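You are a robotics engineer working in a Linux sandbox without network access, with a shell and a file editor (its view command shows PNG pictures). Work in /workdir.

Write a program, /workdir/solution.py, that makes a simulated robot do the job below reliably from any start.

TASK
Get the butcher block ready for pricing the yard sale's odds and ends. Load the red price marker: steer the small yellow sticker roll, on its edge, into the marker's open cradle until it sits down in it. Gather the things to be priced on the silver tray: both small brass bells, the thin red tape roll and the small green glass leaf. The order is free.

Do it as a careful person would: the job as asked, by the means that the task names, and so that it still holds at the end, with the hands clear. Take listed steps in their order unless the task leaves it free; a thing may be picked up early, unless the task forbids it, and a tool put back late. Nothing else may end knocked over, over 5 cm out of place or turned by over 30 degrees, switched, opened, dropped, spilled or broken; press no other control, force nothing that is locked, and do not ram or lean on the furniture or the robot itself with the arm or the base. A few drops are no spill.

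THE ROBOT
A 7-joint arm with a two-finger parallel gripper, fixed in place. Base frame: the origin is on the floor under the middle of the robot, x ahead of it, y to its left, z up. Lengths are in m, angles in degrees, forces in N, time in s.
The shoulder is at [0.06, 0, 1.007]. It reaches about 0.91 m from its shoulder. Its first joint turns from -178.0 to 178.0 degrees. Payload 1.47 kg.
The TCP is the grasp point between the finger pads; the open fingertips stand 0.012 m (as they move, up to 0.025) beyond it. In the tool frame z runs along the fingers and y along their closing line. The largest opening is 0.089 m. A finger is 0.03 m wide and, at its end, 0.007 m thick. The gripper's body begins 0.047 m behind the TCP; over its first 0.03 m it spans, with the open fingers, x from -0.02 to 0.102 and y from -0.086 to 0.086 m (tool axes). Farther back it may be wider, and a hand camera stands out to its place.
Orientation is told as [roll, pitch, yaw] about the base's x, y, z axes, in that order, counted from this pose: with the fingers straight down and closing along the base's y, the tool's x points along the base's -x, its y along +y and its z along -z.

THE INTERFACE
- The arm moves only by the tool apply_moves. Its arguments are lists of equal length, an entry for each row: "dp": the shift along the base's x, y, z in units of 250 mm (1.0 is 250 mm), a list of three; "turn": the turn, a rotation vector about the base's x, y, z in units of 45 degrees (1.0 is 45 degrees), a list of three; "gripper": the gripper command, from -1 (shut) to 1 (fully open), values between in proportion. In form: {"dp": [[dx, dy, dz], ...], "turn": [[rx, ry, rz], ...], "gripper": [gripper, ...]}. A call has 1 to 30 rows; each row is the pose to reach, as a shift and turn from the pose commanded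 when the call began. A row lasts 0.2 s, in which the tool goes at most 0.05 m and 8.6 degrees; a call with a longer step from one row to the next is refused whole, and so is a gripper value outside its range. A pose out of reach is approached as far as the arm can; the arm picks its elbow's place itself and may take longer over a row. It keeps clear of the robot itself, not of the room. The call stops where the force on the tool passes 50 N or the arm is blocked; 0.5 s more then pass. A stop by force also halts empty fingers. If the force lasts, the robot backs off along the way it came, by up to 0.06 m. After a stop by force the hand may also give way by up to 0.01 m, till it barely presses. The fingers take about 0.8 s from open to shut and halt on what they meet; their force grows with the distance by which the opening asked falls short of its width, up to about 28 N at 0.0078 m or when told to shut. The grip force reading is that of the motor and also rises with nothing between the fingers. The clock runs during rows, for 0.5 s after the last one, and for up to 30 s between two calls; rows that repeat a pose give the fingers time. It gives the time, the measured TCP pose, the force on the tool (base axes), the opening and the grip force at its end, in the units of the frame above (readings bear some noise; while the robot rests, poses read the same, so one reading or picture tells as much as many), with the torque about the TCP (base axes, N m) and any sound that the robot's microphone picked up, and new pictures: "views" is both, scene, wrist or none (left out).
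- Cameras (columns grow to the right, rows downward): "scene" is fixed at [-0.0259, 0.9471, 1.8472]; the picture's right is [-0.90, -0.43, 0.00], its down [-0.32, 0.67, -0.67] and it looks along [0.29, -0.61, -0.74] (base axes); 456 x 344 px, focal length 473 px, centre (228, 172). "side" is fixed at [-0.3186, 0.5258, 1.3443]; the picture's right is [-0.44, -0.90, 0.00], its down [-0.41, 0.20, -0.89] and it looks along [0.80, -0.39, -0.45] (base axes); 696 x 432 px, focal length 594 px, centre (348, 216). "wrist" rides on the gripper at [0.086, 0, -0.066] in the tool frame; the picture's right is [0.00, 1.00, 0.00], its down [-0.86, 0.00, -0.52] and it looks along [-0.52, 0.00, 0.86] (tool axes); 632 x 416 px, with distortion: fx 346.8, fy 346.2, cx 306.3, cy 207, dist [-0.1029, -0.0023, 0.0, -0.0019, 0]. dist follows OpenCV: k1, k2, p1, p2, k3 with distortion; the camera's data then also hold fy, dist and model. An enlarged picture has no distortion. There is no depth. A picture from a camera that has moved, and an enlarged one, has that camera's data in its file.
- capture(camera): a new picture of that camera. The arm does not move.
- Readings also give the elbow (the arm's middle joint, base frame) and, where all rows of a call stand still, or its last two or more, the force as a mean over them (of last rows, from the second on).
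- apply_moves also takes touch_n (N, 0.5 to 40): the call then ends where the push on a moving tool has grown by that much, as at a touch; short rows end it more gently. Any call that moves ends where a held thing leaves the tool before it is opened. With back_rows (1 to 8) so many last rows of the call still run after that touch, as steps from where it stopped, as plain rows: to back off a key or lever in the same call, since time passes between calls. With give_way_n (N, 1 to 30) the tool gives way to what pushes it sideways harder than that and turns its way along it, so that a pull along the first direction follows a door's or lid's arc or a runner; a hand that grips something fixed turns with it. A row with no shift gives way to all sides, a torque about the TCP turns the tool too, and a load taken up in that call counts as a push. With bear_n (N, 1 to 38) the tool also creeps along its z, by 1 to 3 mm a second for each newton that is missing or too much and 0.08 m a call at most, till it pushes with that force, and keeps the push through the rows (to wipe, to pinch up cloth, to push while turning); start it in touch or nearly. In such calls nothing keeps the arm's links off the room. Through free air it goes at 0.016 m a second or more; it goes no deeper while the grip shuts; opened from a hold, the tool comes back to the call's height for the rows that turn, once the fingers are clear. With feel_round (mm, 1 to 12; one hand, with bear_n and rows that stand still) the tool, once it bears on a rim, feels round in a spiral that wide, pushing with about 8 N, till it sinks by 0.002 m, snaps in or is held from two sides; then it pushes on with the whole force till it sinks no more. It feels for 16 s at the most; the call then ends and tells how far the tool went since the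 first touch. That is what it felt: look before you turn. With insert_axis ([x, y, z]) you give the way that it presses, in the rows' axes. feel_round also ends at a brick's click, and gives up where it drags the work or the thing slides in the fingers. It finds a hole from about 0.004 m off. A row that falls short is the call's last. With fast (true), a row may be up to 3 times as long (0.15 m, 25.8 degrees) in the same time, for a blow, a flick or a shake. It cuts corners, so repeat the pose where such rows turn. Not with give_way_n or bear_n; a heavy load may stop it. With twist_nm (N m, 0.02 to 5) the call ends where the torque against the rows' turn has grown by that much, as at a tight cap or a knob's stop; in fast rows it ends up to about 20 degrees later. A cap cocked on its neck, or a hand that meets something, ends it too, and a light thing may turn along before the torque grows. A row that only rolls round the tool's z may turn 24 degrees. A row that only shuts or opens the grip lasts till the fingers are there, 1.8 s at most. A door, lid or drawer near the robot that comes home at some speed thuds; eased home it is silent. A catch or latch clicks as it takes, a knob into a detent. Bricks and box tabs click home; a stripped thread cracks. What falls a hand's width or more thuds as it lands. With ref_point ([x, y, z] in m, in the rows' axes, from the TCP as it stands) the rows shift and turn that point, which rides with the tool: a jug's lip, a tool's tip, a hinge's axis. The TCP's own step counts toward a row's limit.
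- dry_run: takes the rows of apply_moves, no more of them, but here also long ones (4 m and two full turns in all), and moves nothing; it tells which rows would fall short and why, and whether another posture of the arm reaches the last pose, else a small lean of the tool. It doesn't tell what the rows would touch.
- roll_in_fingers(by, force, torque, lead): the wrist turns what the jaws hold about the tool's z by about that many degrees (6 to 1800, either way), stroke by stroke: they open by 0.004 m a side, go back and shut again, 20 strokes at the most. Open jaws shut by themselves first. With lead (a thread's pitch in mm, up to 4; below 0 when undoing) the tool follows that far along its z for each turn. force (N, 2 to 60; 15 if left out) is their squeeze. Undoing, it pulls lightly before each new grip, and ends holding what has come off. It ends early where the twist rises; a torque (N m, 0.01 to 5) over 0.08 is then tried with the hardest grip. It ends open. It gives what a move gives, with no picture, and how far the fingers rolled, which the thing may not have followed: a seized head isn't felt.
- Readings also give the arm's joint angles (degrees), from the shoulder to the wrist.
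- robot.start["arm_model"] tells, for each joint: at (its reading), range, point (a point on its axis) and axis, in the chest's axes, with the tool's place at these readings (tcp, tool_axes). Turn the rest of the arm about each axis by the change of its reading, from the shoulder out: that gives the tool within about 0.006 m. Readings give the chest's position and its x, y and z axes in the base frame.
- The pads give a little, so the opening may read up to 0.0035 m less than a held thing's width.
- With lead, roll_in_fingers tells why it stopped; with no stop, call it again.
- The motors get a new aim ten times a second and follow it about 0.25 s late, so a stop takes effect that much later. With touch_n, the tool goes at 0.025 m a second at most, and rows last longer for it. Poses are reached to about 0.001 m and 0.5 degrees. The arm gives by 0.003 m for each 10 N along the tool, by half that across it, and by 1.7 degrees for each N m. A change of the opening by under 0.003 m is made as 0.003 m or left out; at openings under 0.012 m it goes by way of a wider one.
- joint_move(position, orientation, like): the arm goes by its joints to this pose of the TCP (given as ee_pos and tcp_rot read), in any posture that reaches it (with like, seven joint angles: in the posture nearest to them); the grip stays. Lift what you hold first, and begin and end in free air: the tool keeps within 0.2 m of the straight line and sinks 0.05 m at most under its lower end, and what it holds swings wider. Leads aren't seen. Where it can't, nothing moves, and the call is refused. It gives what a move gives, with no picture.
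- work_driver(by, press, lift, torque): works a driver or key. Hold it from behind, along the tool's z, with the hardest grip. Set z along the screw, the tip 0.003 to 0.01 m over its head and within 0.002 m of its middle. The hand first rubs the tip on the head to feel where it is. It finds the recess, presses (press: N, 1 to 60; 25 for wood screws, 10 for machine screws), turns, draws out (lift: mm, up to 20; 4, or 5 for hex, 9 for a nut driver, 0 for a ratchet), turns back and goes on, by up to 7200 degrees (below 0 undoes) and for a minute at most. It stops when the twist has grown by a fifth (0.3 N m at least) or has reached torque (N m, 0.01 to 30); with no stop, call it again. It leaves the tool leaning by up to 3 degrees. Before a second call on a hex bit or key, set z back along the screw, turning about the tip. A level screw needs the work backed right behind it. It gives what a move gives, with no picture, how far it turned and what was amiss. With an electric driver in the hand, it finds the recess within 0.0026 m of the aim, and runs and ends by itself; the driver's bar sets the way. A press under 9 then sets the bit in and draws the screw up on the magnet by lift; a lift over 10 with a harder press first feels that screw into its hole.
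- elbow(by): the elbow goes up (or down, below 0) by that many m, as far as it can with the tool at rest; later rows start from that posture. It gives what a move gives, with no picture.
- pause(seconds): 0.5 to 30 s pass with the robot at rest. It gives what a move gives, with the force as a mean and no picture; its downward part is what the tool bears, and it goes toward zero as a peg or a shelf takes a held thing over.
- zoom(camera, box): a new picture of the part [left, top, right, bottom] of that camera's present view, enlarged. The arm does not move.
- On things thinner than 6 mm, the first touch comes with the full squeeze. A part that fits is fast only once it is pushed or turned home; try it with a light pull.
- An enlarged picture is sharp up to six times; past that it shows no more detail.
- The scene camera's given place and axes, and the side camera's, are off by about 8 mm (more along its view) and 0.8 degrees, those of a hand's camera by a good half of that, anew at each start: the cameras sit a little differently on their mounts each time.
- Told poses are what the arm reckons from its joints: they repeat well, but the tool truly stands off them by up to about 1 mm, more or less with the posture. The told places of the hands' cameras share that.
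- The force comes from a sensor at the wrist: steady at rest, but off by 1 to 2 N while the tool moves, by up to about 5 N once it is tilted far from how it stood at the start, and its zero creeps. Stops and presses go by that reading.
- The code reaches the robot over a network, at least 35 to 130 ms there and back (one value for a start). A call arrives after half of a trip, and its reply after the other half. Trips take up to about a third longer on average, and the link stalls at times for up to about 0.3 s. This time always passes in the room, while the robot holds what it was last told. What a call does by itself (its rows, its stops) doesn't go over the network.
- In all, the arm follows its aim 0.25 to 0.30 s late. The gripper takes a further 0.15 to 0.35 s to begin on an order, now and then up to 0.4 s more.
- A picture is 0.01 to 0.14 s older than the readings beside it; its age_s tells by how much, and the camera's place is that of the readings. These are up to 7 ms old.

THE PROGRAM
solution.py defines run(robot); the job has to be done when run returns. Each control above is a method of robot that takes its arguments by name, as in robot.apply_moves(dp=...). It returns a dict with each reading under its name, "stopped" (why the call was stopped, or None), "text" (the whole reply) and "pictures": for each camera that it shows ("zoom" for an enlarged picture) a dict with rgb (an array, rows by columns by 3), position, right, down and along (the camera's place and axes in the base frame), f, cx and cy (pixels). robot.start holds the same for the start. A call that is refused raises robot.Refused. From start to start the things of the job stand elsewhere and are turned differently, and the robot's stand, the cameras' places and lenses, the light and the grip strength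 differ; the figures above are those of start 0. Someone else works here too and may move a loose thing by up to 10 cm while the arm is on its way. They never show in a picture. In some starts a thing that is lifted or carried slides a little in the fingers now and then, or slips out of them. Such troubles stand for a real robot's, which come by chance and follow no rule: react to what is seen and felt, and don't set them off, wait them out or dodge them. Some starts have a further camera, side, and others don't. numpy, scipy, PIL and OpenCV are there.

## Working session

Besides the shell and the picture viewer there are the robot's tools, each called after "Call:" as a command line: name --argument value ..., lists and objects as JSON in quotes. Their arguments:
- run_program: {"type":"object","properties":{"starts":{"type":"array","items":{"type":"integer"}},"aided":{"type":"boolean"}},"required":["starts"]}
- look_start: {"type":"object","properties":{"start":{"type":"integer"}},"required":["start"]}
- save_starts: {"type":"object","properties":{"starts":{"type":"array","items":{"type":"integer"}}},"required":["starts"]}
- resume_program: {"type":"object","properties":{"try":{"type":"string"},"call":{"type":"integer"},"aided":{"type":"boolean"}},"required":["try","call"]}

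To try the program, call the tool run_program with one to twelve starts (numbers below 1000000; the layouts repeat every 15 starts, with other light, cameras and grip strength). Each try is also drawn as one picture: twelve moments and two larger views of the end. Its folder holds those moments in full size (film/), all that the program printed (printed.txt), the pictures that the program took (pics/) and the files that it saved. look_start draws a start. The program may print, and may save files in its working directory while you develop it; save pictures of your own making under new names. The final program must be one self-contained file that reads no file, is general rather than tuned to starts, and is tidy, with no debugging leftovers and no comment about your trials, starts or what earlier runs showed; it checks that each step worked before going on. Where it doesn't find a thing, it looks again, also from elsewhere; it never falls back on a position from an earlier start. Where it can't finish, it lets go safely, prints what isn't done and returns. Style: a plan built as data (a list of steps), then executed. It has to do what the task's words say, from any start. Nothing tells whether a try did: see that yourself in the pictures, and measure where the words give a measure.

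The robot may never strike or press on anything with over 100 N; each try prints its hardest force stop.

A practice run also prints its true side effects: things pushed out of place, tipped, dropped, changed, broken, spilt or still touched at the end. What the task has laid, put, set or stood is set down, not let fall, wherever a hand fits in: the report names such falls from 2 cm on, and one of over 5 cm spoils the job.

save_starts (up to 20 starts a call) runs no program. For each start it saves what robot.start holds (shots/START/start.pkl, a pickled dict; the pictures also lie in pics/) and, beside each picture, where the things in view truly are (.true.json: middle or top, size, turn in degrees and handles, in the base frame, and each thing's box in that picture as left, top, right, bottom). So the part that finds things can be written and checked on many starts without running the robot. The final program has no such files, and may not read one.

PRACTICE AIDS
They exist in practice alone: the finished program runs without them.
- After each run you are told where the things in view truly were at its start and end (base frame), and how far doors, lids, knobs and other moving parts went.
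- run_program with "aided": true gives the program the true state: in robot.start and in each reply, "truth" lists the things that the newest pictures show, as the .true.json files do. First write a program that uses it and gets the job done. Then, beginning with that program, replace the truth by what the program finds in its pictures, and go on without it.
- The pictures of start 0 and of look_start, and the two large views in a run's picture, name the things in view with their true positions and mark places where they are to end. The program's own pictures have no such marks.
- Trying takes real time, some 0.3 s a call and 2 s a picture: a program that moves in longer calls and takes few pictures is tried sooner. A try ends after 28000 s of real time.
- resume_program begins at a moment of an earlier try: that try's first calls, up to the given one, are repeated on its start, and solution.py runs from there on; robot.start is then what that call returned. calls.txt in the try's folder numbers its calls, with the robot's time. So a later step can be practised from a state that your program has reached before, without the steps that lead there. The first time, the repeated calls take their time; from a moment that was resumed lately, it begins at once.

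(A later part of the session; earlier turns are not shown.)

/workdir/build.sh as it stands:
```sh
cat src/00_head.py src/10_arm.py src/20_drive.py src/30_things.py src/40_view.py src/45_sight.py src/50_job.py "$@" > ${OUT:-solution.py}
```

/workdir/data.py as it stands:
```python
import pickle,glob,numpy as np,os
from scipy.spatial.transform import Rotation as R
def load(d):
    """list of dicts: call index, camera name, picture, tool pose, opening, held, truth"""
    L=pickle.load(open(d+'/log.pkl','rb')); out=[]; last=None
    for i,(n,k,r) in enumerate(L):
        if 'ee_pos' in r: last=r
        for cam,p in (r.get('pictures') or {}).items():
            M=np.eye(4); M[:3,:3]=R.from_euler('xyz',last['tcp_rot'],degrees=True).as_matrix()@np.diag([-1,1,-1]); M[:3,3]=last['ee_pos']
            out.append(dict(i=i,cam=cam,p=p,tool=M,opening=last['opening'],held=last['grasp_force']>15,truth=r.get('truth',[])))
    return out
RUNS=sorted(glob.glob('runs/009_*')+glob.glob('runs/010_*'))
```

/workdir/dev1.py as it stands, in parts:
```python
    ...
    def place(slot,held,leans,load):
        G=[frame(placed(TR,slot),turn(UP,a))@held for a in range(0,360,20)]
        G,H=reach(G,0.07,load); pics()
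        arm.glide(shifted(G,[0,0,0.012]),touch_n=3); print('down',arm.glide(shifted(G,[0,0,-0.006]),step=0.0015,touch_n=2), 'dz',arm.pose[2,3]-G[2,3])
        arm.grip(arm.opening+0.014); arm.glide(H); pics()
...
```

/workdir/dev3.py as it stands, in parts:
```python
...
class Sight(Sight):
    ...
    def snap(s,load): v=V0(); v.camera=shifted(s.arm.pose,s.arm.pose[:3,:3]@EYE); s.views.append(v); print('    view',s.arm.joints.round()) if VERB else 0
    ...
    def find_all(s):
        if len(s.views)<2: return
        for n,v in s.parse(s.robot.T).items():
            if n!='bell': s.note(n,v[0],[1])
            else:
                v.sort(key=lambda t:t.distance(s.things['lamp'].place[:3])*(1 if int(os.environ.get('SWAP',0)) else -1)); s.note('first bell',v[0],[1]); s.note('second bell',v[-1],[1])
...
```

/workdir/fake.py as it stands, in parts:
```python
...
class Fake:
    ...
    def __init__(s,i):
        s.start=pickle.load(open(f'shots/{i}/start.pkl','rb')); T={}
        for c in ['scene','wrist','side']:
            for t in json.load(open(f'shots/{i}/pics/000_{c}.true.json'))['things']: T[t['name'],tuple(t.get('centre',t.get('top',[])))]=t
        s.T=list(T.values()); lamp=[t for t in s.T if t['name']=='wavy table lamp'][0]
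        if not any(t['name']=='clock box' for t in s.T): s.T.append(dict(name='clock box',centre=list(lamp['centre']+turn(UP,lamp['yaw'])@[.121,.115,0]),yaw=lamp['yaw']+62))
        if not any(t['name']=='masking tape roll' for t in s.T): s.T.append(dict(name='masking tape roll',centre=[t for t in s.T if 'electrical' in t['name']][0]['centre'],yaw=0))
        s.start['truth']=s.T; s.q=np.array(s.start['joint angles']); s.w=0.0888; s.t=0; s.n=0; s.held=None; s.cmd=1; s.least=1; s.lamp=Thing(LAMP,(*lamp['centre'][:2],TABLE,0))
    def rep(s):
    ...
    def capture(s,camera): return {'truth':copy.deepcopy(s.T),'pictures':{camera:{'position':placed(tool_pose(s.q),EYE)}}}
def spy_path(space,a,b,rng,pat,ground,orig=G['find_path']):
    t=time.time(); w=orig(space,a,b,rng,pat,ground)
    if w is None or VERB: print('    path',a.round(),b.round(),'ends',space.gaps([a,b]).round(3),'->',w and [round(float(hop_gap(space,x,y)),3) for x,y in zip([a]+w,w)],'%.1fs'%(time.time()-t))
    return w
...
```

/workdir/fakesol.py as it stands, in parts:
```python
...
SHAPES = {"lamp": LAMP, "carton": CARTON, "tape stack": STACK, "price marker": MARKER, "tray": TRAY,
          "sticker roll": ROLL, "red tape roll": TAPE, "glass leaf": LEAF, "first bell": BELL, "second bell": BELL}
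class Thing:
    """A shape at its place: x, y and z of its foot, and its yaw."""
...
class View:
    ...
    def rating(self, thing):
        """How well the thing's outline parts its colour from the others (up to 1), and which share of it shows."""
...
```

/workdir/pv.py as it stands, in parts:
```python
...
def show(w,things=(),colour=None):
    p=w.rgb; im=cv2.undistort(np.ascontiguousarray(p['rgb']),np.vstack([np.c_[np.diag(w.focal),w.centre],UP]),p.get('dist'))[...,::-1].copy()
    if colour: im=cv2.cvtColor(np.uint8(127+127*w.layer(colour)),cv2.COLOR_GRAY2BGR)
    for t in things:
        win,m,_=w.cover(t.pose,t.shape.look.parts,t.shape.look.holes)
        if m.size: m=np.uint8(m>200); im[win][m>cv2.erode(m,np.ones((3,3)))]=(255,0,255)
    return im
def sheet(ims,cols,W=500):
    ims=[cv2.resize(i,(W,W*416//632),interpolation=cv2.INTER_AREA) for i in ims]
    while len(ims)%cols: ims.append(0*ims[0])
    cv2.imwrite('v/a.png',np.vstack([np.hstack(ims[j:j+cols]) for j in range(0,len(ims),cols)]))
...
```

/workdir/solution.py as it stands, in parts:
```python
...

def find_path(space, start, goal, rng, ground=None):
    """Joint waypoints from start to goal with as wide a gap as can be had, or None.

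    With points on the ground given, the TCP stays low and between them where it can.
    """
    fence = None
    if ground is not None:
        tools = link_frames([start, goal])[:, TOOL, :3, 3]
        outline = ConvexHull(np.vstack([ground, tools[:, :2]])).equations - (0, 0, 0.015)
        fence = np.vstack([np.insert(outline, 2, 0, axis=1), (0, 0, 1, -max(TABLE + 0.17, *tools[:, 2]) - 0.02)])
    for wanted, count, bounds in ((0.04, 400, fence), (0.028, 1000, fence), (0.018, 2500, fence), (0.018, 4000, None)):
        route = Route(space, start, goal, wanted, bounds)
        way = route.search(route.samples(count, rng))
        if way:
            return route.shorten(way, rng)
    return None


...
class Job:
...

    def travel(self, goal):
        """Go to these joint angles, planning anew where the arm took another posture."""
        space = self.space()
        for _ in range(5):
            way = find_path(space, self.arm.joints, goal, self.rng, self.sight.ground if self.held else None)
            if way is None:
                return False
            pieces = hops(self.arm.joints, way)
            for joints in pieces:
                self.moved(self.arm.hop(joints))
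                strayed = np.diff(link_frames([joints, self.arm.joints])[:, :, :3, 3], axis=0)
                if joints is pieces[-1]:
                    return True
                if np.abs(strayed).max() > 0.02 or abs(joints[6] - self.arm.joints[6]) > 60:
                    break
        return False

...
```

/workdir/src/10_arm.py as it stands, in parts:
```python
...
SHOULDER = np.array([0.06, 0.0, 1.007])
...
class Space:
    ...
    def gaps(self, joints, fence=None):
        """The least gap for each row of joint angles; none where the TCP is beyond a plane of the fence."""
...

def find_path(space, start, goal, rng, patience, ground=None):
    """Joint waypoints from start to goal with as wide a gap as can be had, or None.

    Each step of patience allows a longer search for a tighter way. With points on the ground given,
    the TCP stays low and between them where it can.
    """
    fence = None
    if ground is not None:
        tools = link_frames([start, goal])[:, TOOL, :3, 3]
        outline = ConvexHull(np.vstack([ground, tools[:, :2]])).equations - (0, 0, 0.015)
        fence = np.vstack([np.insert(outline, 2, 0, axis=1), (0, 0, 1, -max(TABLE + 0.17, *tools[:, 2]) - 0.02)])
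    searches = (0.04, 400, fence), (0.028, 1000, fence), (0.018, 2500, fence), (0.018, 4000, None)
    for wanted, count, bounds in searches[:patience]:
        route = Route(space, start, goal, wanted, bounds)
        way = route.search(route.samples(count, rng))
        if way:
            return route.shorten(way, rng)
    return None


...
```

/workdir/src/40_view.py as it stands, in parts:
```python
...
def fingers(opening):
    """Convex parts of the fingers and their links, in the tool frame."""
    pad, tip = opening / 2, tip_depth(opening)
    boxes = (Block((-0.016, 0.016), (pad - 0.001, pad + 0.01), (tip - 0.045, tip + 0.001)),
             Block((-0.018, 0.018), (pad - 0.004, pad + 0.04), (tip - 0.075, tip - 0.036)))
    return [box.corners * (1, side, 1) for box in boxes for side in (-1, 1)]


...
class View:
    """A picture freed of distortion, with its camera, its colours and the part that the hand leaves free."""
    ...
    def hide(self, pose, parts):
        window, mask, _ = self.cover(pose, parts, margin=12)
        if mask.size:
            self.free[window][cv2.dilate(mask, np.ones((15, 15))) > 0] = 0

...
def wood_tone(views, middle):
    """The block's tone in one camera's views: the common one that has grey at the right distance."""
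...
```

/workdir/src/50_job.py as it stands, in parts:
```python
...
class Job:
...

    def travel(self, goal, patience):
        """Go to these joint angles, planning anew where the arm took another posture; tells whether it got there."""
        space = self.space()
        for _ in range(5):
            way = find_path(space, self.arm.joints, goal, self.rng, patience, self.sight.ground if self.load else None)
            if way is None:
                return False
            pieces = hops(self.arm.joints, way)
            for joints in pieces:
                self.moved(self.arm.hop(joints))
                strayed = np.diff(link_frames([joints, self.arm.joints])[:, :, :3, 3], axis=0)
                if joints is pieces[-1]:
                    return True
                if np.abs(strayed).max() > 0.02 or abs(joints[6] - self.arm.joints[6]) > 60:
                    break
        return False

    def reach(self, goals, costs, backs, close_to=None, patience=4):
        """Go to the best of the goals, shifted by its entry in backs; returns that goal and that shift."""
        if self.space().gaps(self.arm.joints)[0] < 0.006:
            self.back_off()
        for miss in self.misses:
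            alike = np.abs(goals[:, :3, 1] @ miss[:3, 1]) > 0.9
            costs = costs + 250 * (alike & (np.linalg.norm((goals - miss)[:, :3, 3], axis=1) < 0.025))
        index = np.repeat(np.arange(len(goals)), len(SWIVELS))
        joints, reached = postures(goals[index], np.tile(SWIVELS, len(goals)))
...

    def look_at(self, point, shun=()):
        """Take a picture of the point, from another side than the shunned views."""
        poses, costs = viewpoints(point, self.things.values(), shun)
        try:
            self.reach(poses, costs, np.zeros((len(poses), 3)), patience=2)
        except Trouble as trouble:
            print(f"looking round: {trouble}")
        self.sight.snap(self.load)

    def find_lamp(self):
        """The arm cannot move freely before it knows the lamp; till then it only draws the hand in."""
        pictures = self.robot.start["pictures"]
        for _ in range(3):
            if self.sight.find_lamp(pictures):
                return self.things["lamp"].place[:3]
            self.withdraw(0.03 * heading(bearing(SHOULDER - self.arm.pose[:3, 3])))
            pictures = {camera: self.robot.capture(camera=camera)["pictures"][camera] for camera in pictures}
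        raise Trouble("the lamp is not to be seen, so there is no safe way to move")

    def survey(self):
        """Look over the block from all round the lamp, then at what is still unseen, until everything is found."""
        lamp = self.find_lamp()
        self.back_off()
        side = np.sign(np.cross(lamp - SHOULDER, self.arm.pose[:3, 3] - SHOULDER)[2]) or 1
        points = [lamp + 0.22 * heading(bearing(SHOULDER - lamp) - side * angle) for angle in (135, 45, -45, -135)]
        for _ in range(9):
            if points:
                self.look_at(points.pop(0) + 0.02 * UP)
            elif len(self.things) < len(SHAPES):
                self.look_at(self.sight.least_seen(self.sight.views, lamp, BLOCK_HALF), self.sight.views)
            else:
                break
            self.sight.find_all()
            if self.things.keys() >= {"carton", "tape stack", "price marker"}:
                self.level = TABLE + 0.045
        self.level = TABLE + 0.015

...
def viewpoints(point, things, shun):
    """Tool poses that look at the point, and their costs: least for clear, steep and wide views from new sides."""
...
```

```bash
cd /workdir && python3 - <<'E'
s=open('src/10_arm.py').read()
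s=s.replace('def find_path(space, start, goal, rng, patience, ground=None):','def find_path(space, start, goal, rng, ground=None):')
s=s.replace('''    Each step of patience allows a longer search for a tighter way. With points on the ground given,
    the TCP stays low and between them where it can.
''','''    With points on the ground given, the TCP stays low and between them where it can.
''')
s=s.replace('''    searches = (0.04, 400, fence), (0.028, 1000, fence), (0.018, 2500, fence), (0.018, 4000, None)
    for wanted, count, bounds in searches[:patience]:
''','''    for wanted, count, bounds in ((0.04, 400, fence), (0.028, 1000, fence), (0.018, 2500, fence), (0.018, 4000, None)):
''')
open('src/10_arm.py','w').write(s)
s=open('src/50_job.py').read()
s=s.replace('def travel(self, goal, patience):','def travel(self, goal):').replace('self.rng, patience, self.sight','self.rng, self.sight').replace('close_to=None, patience=4):','close_to=None, tries=5):').replace('''        for _ in range(5):
            i = prices.argmin()
            if gaps[i] >= 0.008 and self.travel(joints[i], patience):''','''        for _ in range(tries):
            i = prices.argmin()
            if gaps[i] >= 0.008 and self.travel(joints[i]):''')
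a=s.index('    def look_at('); b=s.index('    def find_lamp(')
s=s[:a]+'''    def side(self, points):
        """1 for points to the left of the lamp, as seen from the shoulder, and -1 for those to its right."""
        return np.where(np.cross(self.things["lamp"].place[:3] - SHOULDER, points - SHOULDER)[..., 2] > 0, 1, -1)

    def look_at(self, point, shun=()):
        """Take a picture of the point, unlike the shunned views; from this side of the lamp if there is no way round."""
        poses, costs = viewpoints(point, self.things.values(), shun)
        across = self.side(poses[:, :3, 3]) != self.side(self.arm.pose[:3, 3])
        for toll in (0, 2000):
            try:
                self.reach(poses, costs + toll * across, np.zeros((len(poses), 3)), tries=2)
                break
            except Trouble as trouble:
                print(f"looking round: {trouble}")
        self.sight.snap(self.load)

'''+s[b:]
s=s.replace("        side = np.sign(np.cross(lamp - SHOULDER, self.arm.pose[:3, 3] - SHOULDER)[2]) or 1\n","        side = self.side(self.arm.pose[:3, 3])\n")
open('src/50_job.py','w').write(s)
E
sed -i "s/def spy_path(space,a,b,rng,pat,ground,orig/def spy_path(space,a,b,rng,ground,orig/; s/w=orig(space,a,b,rng,pat,ground)/w=orig(space,a,b,rng,ground)/; s/s.lamp=Thing(LAMP,(\*lamp\['centre'\]\[:2\],TABLE,0))/s.lamp=Thing(LAMP,(*(lamp['centre']+turn(UP,lamp['yaw'])@[-.011,.003,0])[:2],TABLE,0))/" fake.py
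sed -i 's/if len(s.views)<2: return/if len(s.views)<3: return/' dev3.py
cat > dev_common.py <<'E'


import pickle,time,os
np.set_printoptions(precision=4,suppress=True,linewidth=200)
class Spy:
    def __init__(s,robot):
        s._r=robot; s.start=robot.start; s.Refused=robot.Refused; s.log=[('start',{},robot.start)]; s.t=time.time(); s.notes=[]
    def __getattr__(s,n):
        f=getattr(s._r,n)
        def g(**k):
            try: r=f(**k)
            except s.Refused as e:
                print('   REFUSED',n,e,k); s.log.append(('refused',k,{})); raise
            s.log.append((n,k,r))
            if 'ee_pos' in r:
                x=''
                if n=='joint_move': x='dev %.1f'%np.linalg.norm(np.array(r['joint angles'])-k['like'])
                if r['stopped'] and 'force on the tool changed' not in r['stopped']: print('#%d'%(len(s.log)-1),r['stopped'])
                extra=[l for l in r['text'].split('\n') if l.split(':')[0] not in ('t','ee_pos','tcp_rot','force','ft_torque','opening','grasp_force','joint angles','elbow','chest position','chest axes','truth') and not l.startswith('joints allow')]
                s.out('   #%d %s t%.1f'%(len(s.log)-1,n[:5],r['t']),r['ee_pos'],r['tcp_rot'],'F',r['force'],'w',r['opening'],r['grasp_force'],[round(a) for a in r['joint angles']],x,r['stopped'] or '',' | '.join(extra)[:200])
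            return r
        return g
    def out(s,*a):
        with open('spy.txt','a') as f: print(*a,file=f)
    def save(s):
        pickle.dump(s.log,open('log.pkl','wb')); pickle.dump(s.notes,open('notes.pkl','wb')); s.out('real time %.0f'%(time.time()-s.t))
_run=run; _print=print; SPY=[]
def print(*a,**k):
    if not k and SPY: _print('#%d'%(len(SPY[0].log)-1),*a); SPY[0].out('PRINT',*a)
    else: _print(*a,**k)
def trace(cls,name,after):
    f=getattr(cls,name)
    def g(self,*a,**k):
        r=f(self,*a,**k); after(self,r,*a,**k); return r
    setattr(cls,name,g)
def _noted(s,r,name,thing,views=()):
    views=list(views); SPY[0].notes.append((len(SPY[0].log)-1,name,thing.place,s.correction))
    SPY[0].out('NOTE',name,thing.place.round(4),' '.join('%.2f/%.2f'%v.rating(thing) for v in views))
trace(Sight,'note',_noted)
trace(Sight,'lose',lambda s,r,name,p: print('LOST',name,p))
trace(Job,'lower',lambda s,r,*a: SPY[0].out('SHORT %.1f'%(1000*r),s.load and s.load.name))
def run(robot):
    spy=Spy(robot); SPY[:]=[spy]
    try: _run(spy)
    finally: spy.save()
E
OUT=fakesol.py sh build.sh dev3.py && sed -i 's/^(OMP/(OMP/' allfake.sh && timeout 575 sh allfake.sh
```

```text
(no output)
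```

```bash
cd /workdir && pkill -f fake.py; cat v/f1.txt v/f2.txt | grep -v grasp | cut -c1-150; sh build.sh dev_common.py && python3 -c "import solution" && wc solution.py
```

```text
 1365  7881 66793 solution.py
```

Call:
run_program --starts '[60,62,66,69]'

```text
start 60: the program ran to its end; ended at 333 s after 155 calls; force stops 0; side effects: none; picture: runs/011_start60/film.png
truly, at the start (base frame, m): price sticker roll middle [0.39, 0.26, 0.833], turned 0.0 degrees; price marker cradle top [0.28, 0.229, 0.854], turned 0.0 degrees; electrical tape roll middle [0.347, 0.001, 0.895], turned 0.0 degrees; silver tray middle [0.36, 0.41, 0.811], turned 0.0 degrees; small brass bell middle [0.514, 0.438, 0.819], turned 42.0 degrees; small brass bell middle [0.65, 0.115, 0.819], turned 14.0 degrees; leaf suncatcher middle [0.725, -0.065, 0.812], turned 30.0 degrees; wavy table lamp middle [0.528, 0.176, 1.14], turned 0.0 degrees; packing tape roll middle [0.345, 0.006, 0.865], turned 40.0 degrees; masking tape roll middle [0.343, 0.004, 0.823], turned 0.0 degrees; bird suncatcher middle [0.597, 0.007, 0.812], turned 20.0 degrees; price marker plunger middle [0.28, 0.16, 0.901], slid to -0.0 (shut 0.0, open 0.014); stained glass panel middle [0.575, -0.008, 0.807], turned -4.0 degrees; hanging rod middle [0.55, 0.078, 0.809], turned 3.0 degrees; price marker middle [0.28, 0.172, 0.842], turned 0.0 degrees
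truly, at the end (base frame, m): price sticker roll middle [0.281, 0.232, 0.883], turned 0.0 degrees; price marker cradle top [0.28, 0.229, 0.854], turned 0.0 degrees; electrical tape roll middle [0.313, 0.409, 0.816], turned -72.0 degrees; silver tray middle [0.36, 0.41, 0.811], turned 0.0 degrees; small brass bell middle [0.383, 0.445, 0.824], turned 57.0 degrees; small brass bell middle [0.433, 0.454, 0.824], turned -1.0 degrees; leaf suncatcher middle [0.414, 0.388, 0.812], turned -106.0 degrees; price marker plunger middle [0.28, 0.16, 0.901], slid to -0.0 (shut 0.0, open 0.014); wavy table lamp middle [0.528, 0.176, 1.14], turned 0.0 degrees; price dial middle [0.22, 0.18, 0.847], turned to 0.0 degrees (shut 0.0, open 140.0); price marker middle [0.28, 0.172, 0.842], turned 0.0 degrees
truly, parts that move: price marker plunger slides from 0 (shut) to 14 (open) mm: -0 at the start, -0 to -0 on the way, -0 at the end; price dial turns from 0 (shut) to 140 (open) degrees: 0 at the start, 0 to 0 on the way, 0 at the end
#13    REFUSED joint_move it found no way there; nothing moved {'position': [0.22289495804282797, -0.085631344377607, 1.2640312723454963], 'orientation': [-1.1726957742054027, 37.132204481862246, 155.8757543298613], 'like': [29.9349716956158, -73.3862116279162, -3.8246572517770465, 122.45936877283307, -32.123463965338736, 102.35307042566515, 36.623259768404964]}
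#155 done: the marker is loaded and the things to be priced are on the tray

start 62: the program ran to its end; ended at 383 s after 169 calls; force stops 0; side effects: none; picture: runs/011_start62/film.png
truly, at the start (base frame, m): price sticker roll middle [0.39, 0.21, 0.833], turned 0.0 degrees; price marker cradle top [0.28, 0.179, 0.854], turned 0.0 degrees; electrical tape roll middle [0.347, -0.049, 0.895], turned 0.0 degrees; silver tray middle [0.36, 0.36, 0.811], turned 0.0 degrees; small brass bell middle [0.697, 0.421, 0.819], turned -140.0 degrees; small brass bell middle [0.65, 0.065, 0.819], turned 14.0 degrees; leaf suncatcher middle [0.725, -0.115, 0.812], turned 30.0 degrees; wavy table lamp middle [0.528, 0.126, 1.14], turned 0.0 degrees; price marker plunger middle [0.28, 0.11, 0.901], slid to -0.0 (shut 0.0, open 0.014); clock box middle [0.649, 0.241, 0.862], turned 62.0 degrees; price marker middle [0.28, 0.122, 0.842], turned 0.0 degrees; price dial middle [0.22, 0.13, 0.847], turned to 0.0 degrees (shut 0.0, open 140.0); hanging rod middle [0.55, 0.028, 0.809], turned 3.0 degrees
truly, at the end (base frame, m): price sticker roll middle [0.281, 0.182, 0.883], turned 0.0 degrees; price marker cradle top [0.28, 0.179, 0.854], turned 0.0 degrees; electrical tape roll middle [0.313, 0.362, 0.816], turned -2.0 degrees; silver tray middle [0.36, 0.36, 0.811], turned 0.0 degrees; small brass bell middle [0.38, 0.396, 0.824], turned -125.0 degrees; small brass bell middle [0.431, 0.405, 0.824], turned -11.0 degrees; leaf suncatcher middle [0.414, 0.329, 0.812], turned 133.0 degrees; wavy table lamp middle [0.528, 0.126, 1.14], turned 0.0 degrees; clock box middle [0.649, 0.241, 0.862], turned 62.0 degrees; price marker plunger middle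 [0.28, 0.11, 0.901], slid to -0.0 (shut 0.0, open 0.014); price marker middle [0.28, 0.122, 0.842], turned 0.0 degrees; price dial middle [0.22, 0.13, 0.847], turned to 0.0 degrees (shut 0.0, open 140.0)
truly, parts that move: price marker plunger slides from 0 (shut) to 14 (open) mm: -0 at the start, -0 to -0 on the way, -0 at the end; price dial turns from 0 (shut) to 140 (open) degrees: 0 at the start, 0 to 0 on the way, 0 at the end
#169 done: the marker is loaded and the things to be priced are on the tray

start 66: the program ran to its end; ended at 422 s after 183 calls; force stops 0; side effects: none; picture: runs/011_start66/film.png
truly, at the start (base frame, m): price sticker roll middle [0.56, 0.01, 0.833], turned -90.0 degrees; price marker cradle top [0.529, 0.12, 0.854], turned -90.0 degrees; electrical tape roll middle [0.302, 0.053, 0.895], turned -90.0 degrees; silver tray middle [0.71, 0.04, 0.811], turned -90.0 degrees; small brass bell middle [0.746, -0.341, 0.819], turned 121.0 degrees; small brass bell middle [0.415, -0.25, 0.819], turned -76.0 degrees; leaf suncatcher middle [0.235, -0.325, 0.812], turned -60.0 degrees; price marker plunger middle [0.46, 0.12, 0.901], slid to -0.0 (shut 0.0, open 0.014); packing tape roll middle [0.306, 0.055, 0.865], turned -50.0 degrees; wavy table lamp middle [0.476, -0.128, 1.14], turned -90.0 degrees; price dial middle [0.48, 0.18, 0.847], turned to 0.0 degrees (shut 0.0, open 140.0); price marker middle [0.472, 0.12, 0.842], turned -90.0 degrees; masking tape roll middle [0.304, 0.057, 0.823], turned -90.0 degrees; hanging rod middle [0.378, -0.15, 0.809], turned -87.0 degrees
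truly, at the end (base frame, m): price sticker roll middle [0.529, 0.12, 0.882], turned -90.0 degrees; price marker cradle top [0.529, 0.12, 0.854], turned -90.0 degrees; electrical tape roll middle [0.703, 0.089, 0.816], turned 52.0 degrees; silver tray middle [0.71, 0.04, 0.811], turned -90.0 degrees; small brass bell middle [0.746, -0.031, 0.824], turned 30.0 degrees; small brass bell middle [0.747, 0.026, 0.824], turned -148.0 degrees; leaf suncatcher middle [0.68, -0.007, 0.812], turned -33.0 degrees; price marker plunger middle [0.46, 0.12, 0.901], slid to -0.0 (shut 0.0, open 0.014); price dial middle [0.48, 0.18, 0.847], turned to 0.0 degrees (shut 0.0, open 140.0); price marker middle [0.472, 0.12, 0.842], turned -90.0 degrees; wavy table lamp middle [0.476, -0.128, 1.14], turned -90.0 degrees; packing tape roll middle [0.306, 0.055, 0.865], turned -50.0 degrees; masking tape roll middle [0.304, 0.057, 0.823], turned -90.0 degrees
truly, parts that move: price marker plunger slides from 0 (shut) to 14 (open) mm: -0 at the start, -0 to -0 on the way, -0 at the end; price dial turns from 0 (shut) to 140 (open) degrees: 0 at the start, 0 to 0 on the way, 0 at the end
#183 done: the marker is loaded and the things to be priced are on the tray

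start 69: the program ran to its end; ended at 383 s after 172 calls; force stops 0; side effects: none; picture: runs/011_start69/film.png
truly, at the start (base frame, m): price sticker roll middle [0.39, 0.26, 0.833], turned 0.0 degrees; price marker cradle top [0.28, 0.229, 0.854], turned 0.0 degrees; electrical tape roll middle [0.347, 0.001, 0.895], turned 0.0 degrees; silver tray middle [0.36, 0.41, 0.811], turned 0.0 degrees; small brass bell middle [0.653, 0.425, 0.819], turned 33.0 degrees; small brass bell middle [0.65, 0.115, 0.819], turned 14.0 degrees; leaf suncatcher middle [0.725, -0.065, 0.812], turned 30.0 degrees; packing tape roll middle [0.345, 0.006, 0.865], turned 40.0 degrees; masking tape roll middle [0.343, 0.004, 0.823], turned 0.0 degrees; wavy table lamp middle [0.528, 0.176, 1.14], turned 0.0 degrees; price marker plunger middle [0.28, 0.16, 0.901], slid to -0.0 (shut 0.0, open 0.014); price marker middle [0.28, 0.172, 0.842], turned 0.0 degrees; hanging rod middle [0.55, 0.078, 0.809], turned 3.0 degrees; price dial middle [0.22, 0.18, 0.847], turned to 0.0 degrees (shut 0.0, open 140.0); bird suncatcher middle [0.597, 0.007, 0.812], turned 20.0 degrees; stained glass panel middle [0.575, -0.008, 0.807], turned -4.0 degrees
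truly, at the end (base frame, m): price sticker roll middle [0.281, 0.232, 0.883], turned 0.0 degrees; price marker cradle top [0.28, 0.229, 0.854], turned 0.0 degrees; electrical tape roll middle [0.315, 0.408, 0.816], turned -78.0 degrees; silver tray middle [0.36, 0.41, 0.811], turned 0.0 degrees; small brass bell middle [0.381, 0.453, 0.824], turned 152.0 degrees; small brass bell middle [0.432, 0.455, 0.824], turned -1.0 degrees; leaf suncatcher middle [0.41, 0.386, 0.812], turned -76.0 degrees; price marker plunger middle [0.28, 0.16, 0.901], slid to -0.0 (shut 0.0, open 0.014); wavy table lamp middle [0.528, 0.176, 1.14], turned 0.0 degrees; price dial middle [0.22, 0.18, 0.847], turned to 0.0 degrees (shut 0.0, open 140.0); price marker middle [0.28, 0.172, 0.842], turned 0.0 degrees
truly, parts that move: price marker plunger slides from 0 (shut) to 14 (open) mm: -0 at the start, -0 to -0 on the way, -0 at the end; price dial turns from 0 (shut) to 140 (open) degrees: 0 at the start, 0 to 0 on the way, 0 at the end
#146 LOST tray [0.3622 0.4092 0.805 ]
#172 done: the marker is loaded and the things to be priced are on the tray
```

View /workdir/runs/011_start66/film.png

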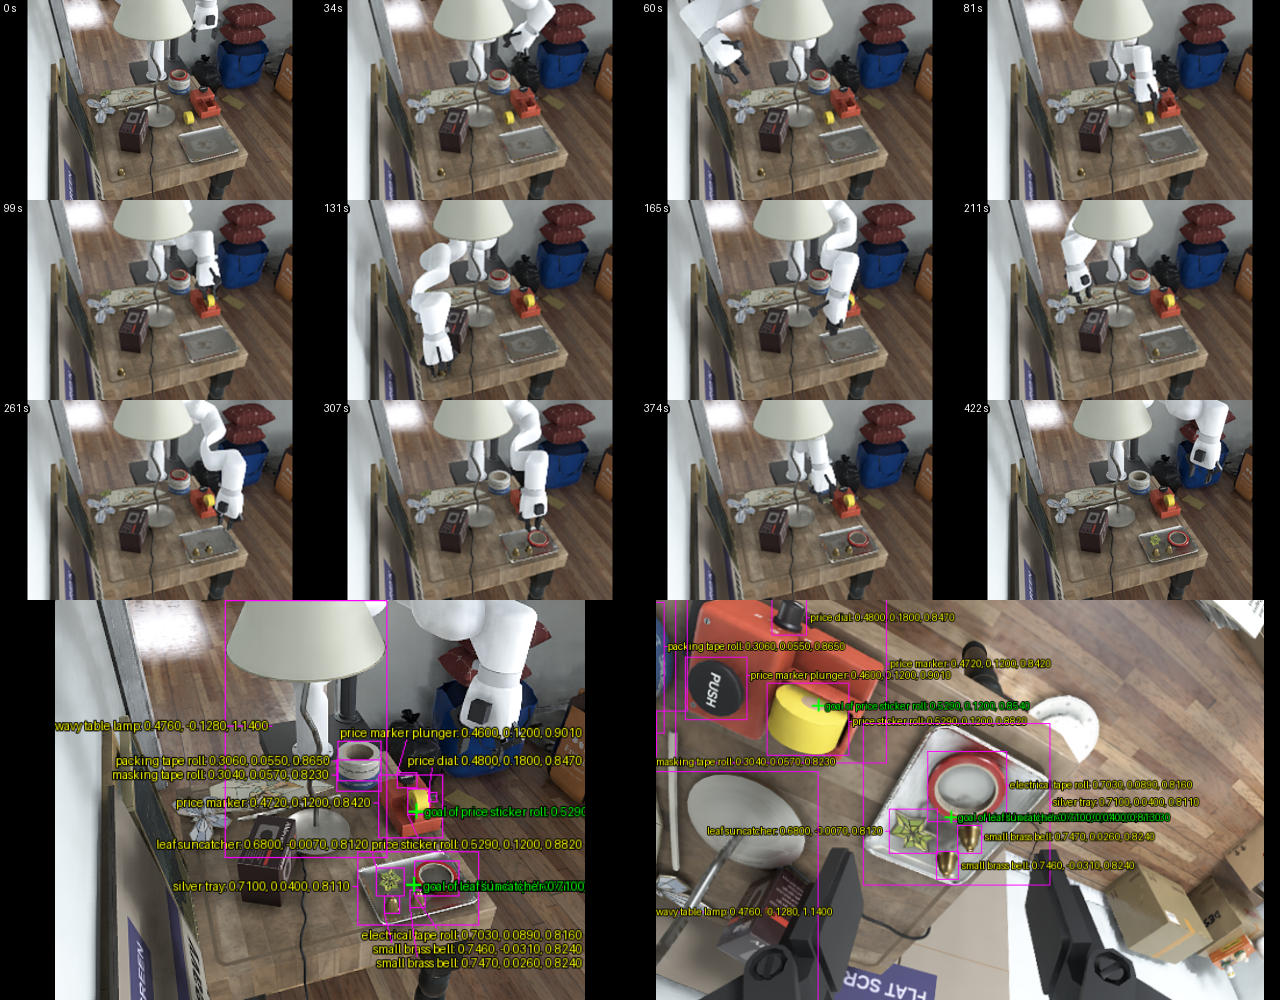

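```bash
cd /workdir; cp solution.py v/sol_011.py; for k in 60 62 66 69; do echo "== $k"; grep -h "SHORT\|real time" runs/011_start$k/spy.txt | tr '\n' ';'; echo; done; sed -n '/#9 /,/#17 /p' runs/011_start60/spy.txt | grep -v NOTE | cut -c1-230; grep -c capture runs/011_start66/calls.txt; grep NOTE runs/011_start66/spy.txt | tail -32 | cut -c1-150
```

```text
== 60
SHORT -0.1 None;SHORT 11.1 sticker roll;SHORT 0.2 None;SHORT -0.2 first bell;SHORT 0.2 None;SHORT 7.9 second bell;SHORT -0.2 None;SHORT 0.0 red tape roll;SHORT -0.1 None;SHORT 2.6 glass leaf;real time 1032;
== 62
SHORT 0.0 None;SHORT 0.7 sticker roll;SHORT 0.5 None;SHORT 8.4 first bell;SHORT 0.4 None;SHORT -0.2 second bell;SHORT 0.7 None;SHORT 3.9 red tape roll;SHORT 0.1 None;SHORT 9.3 glass leaf;real time 1180;
== 66
SHORT -0.6 None;SHORT 6.9 sticker roll;SHORT 0.8 None;SHORT -0.3 first bell;SHORT 0.9 None;SHORT 6.0 second bell;SHORT 0.5 None;SHORT 7.7 red tape roll;SHORT 0.5 None;SHORT 10.1 glass leaf;real time 1257;
== 69
SHORT 0.1 None;SHORT 0.5 sticker roll;SHORT 0.0 None;SHORT -0.1 first bell;SHORT 0.2 None;SHORT 0.4 second bell;SHORT -0.5 None;SHORT -0.0 red tape roll;SHORT -4.9 None;SHORT 4.6 glass leaf;real time 1184;
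   #9 joint t20.5 [0.4485, -0.0941, 1.1358] [0.0, 39.8, -75.1] F [0.2, 0.9, 2.0] w 0.0888 0.0 [-29, 6, -3, 86, 29, 116, -131] dev 3.6  
   #11 joint t34.9 [0.3797, -0.0621, 1.1293] [-21.7, 2.5, -113.0] F [1.0, 1.0, 0.7] w 0.0888 0.0 [-5, -10, -9, 99, 4, 112, -80] dev 0.6  
   #12 joint t36.8 [0.3392, -0.0805, 1.1378] [4.8, -18.8, -148.7] F [0.9, 0.4, -0.7] w 0.0888 0.0 [17, -26, -14, 112, -20, 107, -31] dev 1.8  
   #13 joint t38.3 [0.2893, -0.0718, 1.2114] [16.9, 8.5, -172.8] F [0.1, -0.6, -1.3] w 0.0888 0.1 [22, -50, -8, 117, -25, 104, 2] dev 2.7  
PRINT    REFUSED joint_move it found no way there; nothing moved {'position': [0.22289495804282797, -0.085631344377607, 1.2640312723454963], 'orientation': [-1.1726957742054027, 37.132204481862246, 155.8757543298613], 'like': [29.
   #15 apply t40.5 [0.2229, -0.0853, 1.2638] [-1.1, 37.2, 155.8] F [-0.3, -1.6, -1.0] w 0.0888 0.1 [11, -72, -4, 124, -22, 94, 24]   
   #16 joint t42.8 [0.2648, 0.0064, 1.2508] [6.7, 32.6, 159.8] F [0.1, -1.2, -0.9] w 0.0888 0.0 [22, -59, 6, 121, -23, 98, 41] dev 3.1  
   #17 joint t44.1 [0.268, 0.1121, 1.2271] [15.0, 32.8, 165.7] F [0.2, -1.4, -0.9] w 0.0888 0.0 [39, -44, 14, 117, -27, 104, 60] dev 0.6  
23
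NOTE sticker roll [ 0.5276  0.1201  0.854  89.3274] 0.77/1.00
NOTE first bell [ 0.7466 -0.3407  0.805   0.    ] 0.82/1.00 0.82/1.00
NOTE tray [  0.7104   0.0397   0.805  -90.1893] 0.74/0.80 0.81/0.69 0.84/0.98 0.89/0.33
NOTE first bell [ 0.7449 -0.0304  0.81    0.    ] 
NOTE first bell [ 0.7451 -0.0301  0.81    0.    ] 0.75/1.00
NOTE second bell [ 0.414  -0.2507  0.805   0.    ] 0.49/0.46 0.69/1.00 0.81/1.00 0.70/1.00
NOTE tray [  0.7099   0.0402   0.805  -89.7649] 0.76/0.80 0.82/0.70 0.84/0.98 0.85/0.33 0.88/0.60
NOTE second bell [0.7453 0.0288 0.81   0.    ] 
NOTE second bell [0.7468 0.0273 0.81   0.    ] 0.79/1.00
NOTE red tape roll [0.3018 0.0535 0.889  0.    ] 0.76/0.71 0.81/0.49 0.86/1.00 0.92/0.95
NOTE tray [  0.7099   0.0406   0.805  -89.8645] 0.77/0.81 0.82/0.69 0.84/0.98 0.82/0.33 0.89/0.60 0.59/0.66
NOTE red tape roll [0.7102 0.0899 0.8101 0.    ] 
NOTE red tape roll [0.703  0.0897 0.81   0.    ] 0.87/1.00
NOTE red tape roll [0.7031 0.0898 0.81   0.    ] 0.87/1.00
NOTE glass leaf [  0.236   -0.3276   0.81   300.0181] 0.68/1.00 0.89/1.00
NOTE tray [  0.7104   0.0402   0.805  -90.2848] 0.81/0.69 0.84/0.98 0.85/0.33 0.85/0.62 0.58/0.70 0.70/0.48
NOTE glass leaf [  0.6839  -0.0107   0.81   -30.0812] 
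NOTE glass leaf [  0.6824  -0.0084   0.81   -33.3026] 0.90/1.00
NOTE price marker [  0.5291   0.1204   0.805  269.7691] 0.81/0.47 0.84/1.00 0.85/0.88 0.88/0.45 0.79/0.30 0.82/1.00
NOTE sticker roll [ 0.5276  0.1201  0.854  89.3226] 0.78/1.00 0.65/1.00
NOTE price marker [  0.5295   0.1209   0.805  270.0382] 0.84/1.00 0.85/0.88 0.88/0.44 0.78/0.30 0.83/1.00 0.71/1.00
NOTE sticker roll [ 0.5294  0.1205  0.8586 89.8118] 0.83/1.00 0.64/1.00 0.62/1.00
NOTE tray [  0.7103   0.0402   0.805  -90.2661] 0.85/0.98 0.85/0.33 0.85/0.62 0.58/0.70 0.70/0.48 0.87/0.95
NOTE first bell [ 0.7451 -0.0301  0.81    0.    ] 0.75/1.00 0.67/1.00
NOTE second bell [0.7468 0.0272 0.81   0.    ] 0.80/1.00 0.61/1.00
NOTE red tape roll [0.7031 0.0899 0.81   0.    ] 0.87/1.00 0.83/1.00
NOTE glass leaf [  0.6825  -0.0084   0.81   -33.2427] 0.89/1.00 0.75/1.00
NOTE tray [  0.7104   0.0402   0.805  -90.2796] 0.85/0.33 0.85/0.63 0.58/0.70 0.70/0.48 0.87/0.95 0.80/0.99
NOTE first bell [ 0.7451 -0.0301  0.81    0.    ] 0.75/1.00 0.67/1.00 0.64/1.00
NOTE second bell [0.7468 0.0272 0.81   0.    ] 0.79/1.00 0.61/1.00 0.66/1.00
NOTE red tape roll [0.7031 0.0899 0.81   0.    ] 0.87/1.00 0.83/1.00 0.74/1.00
NOTE glass leaf [  0.6826  -0.0085   0.81   -33.2896] 0.89/1.00 0.76/1.00 0.73/1.00
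```

```bash
cd /workdir && cat > rv.py <<'E'
# views of an unaided run with the noted things drawn in: rv.py run call...
from pv import *
d=glob.glob('runs/*'+sys.argv[1])[-1]; L=load(d); N=pickle.load(open(d+'/notes.pkl','rb')); W=[v for v in L if v['cam']=='wrist']; C=N[-1][3]
def mk(v):
    w=View(v['p']); w.camera=w.told@C; w.hide(v['tool'],fingers(v['opening'])); w.rgb=v['p']; return w
wood=wood_tone([mk(v) for v in W[:5]],[n for n in N if n[1]=='lamp'][-1][2]); ims=[]
for a in sys.argv[2:]:
    i,*col=a.split(':'); v=min(W,key=lambda v:abs(v['i']-int(i))); w=mk(v); w.wood=wood
    T={n:Thing(SHAPES[n],p) for k,n,p,_ in N if k<v['i']}
    im=show(w,T.values(),col[0] if col else None); cv2.putText(im,'#%d'%v['i'],(5,25),0,0.8,(0,255,255),2); ims.append(im)
    if not col: print(v['i'],{n:'%.2f/%.2f'%w.rating(t) for n,t in T.items() if w.rating(t)[1]>0.15})
sheet(ims,min(3,len(ims)),560)
E
python3 rv.py 011_start69 145 "145:unlike wood" 132; grep -n "NOTE glass leaf" runs/011_start69/spy.txt | cut -c1-140
```

```text
146 {'lamp': '0.24/0.22', 'red tape roll': '0.48/0.65', 'first bell': '0.56/1.00', 'tray': '0.40/0.81', 'second bell': '0.58/1.00'}
127 {'glass leaf': '0.69/1.00'}
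11:NOTE glass leaf [ 0.7263 -0.0683  0.81   29.9836] 0.72/1.00
18:NOTE glass leaf [ 0.7288 -0.0641  0.81   29.7647] 0.70/1.00 0.81/0.55 0.81/1.00
33:NOTE glass leaf [ 0.7297 -0.0634  0.81   29.6955] 0.73/1.00 0.79/1.00 0.82/0.55
44:NOTE glass leaf [ 0.7284 -0.0634  0.8148 30.2329] 0.71/0.86 0.74/1.00 0.83/0.56 0.82/1.00
164:NOTE glass leaf [ 0.7267 -0.0642  0.8148 30.2647] 0.58/0.83 0.73/1.00 0.79/0.54 0.71/1.00 0.85/1.00
198:NOTE glass leaf [  0.4095   0.3858   0.81   -75.5353] 
201:NOTE glass leaf [  0.4104   0.3825   0.81   -76.0838] 0.90/1.00
214:NOTE glass leaf [  0.4104   0.3825   0.81   -75.9584] 0.90/1.00 0.74/1.00
221:NOTE glass leaf [  0.4105   0.3824   0.81   -76.1272] 0.90/1.00 0.74/1.00 0.73/1.00
```

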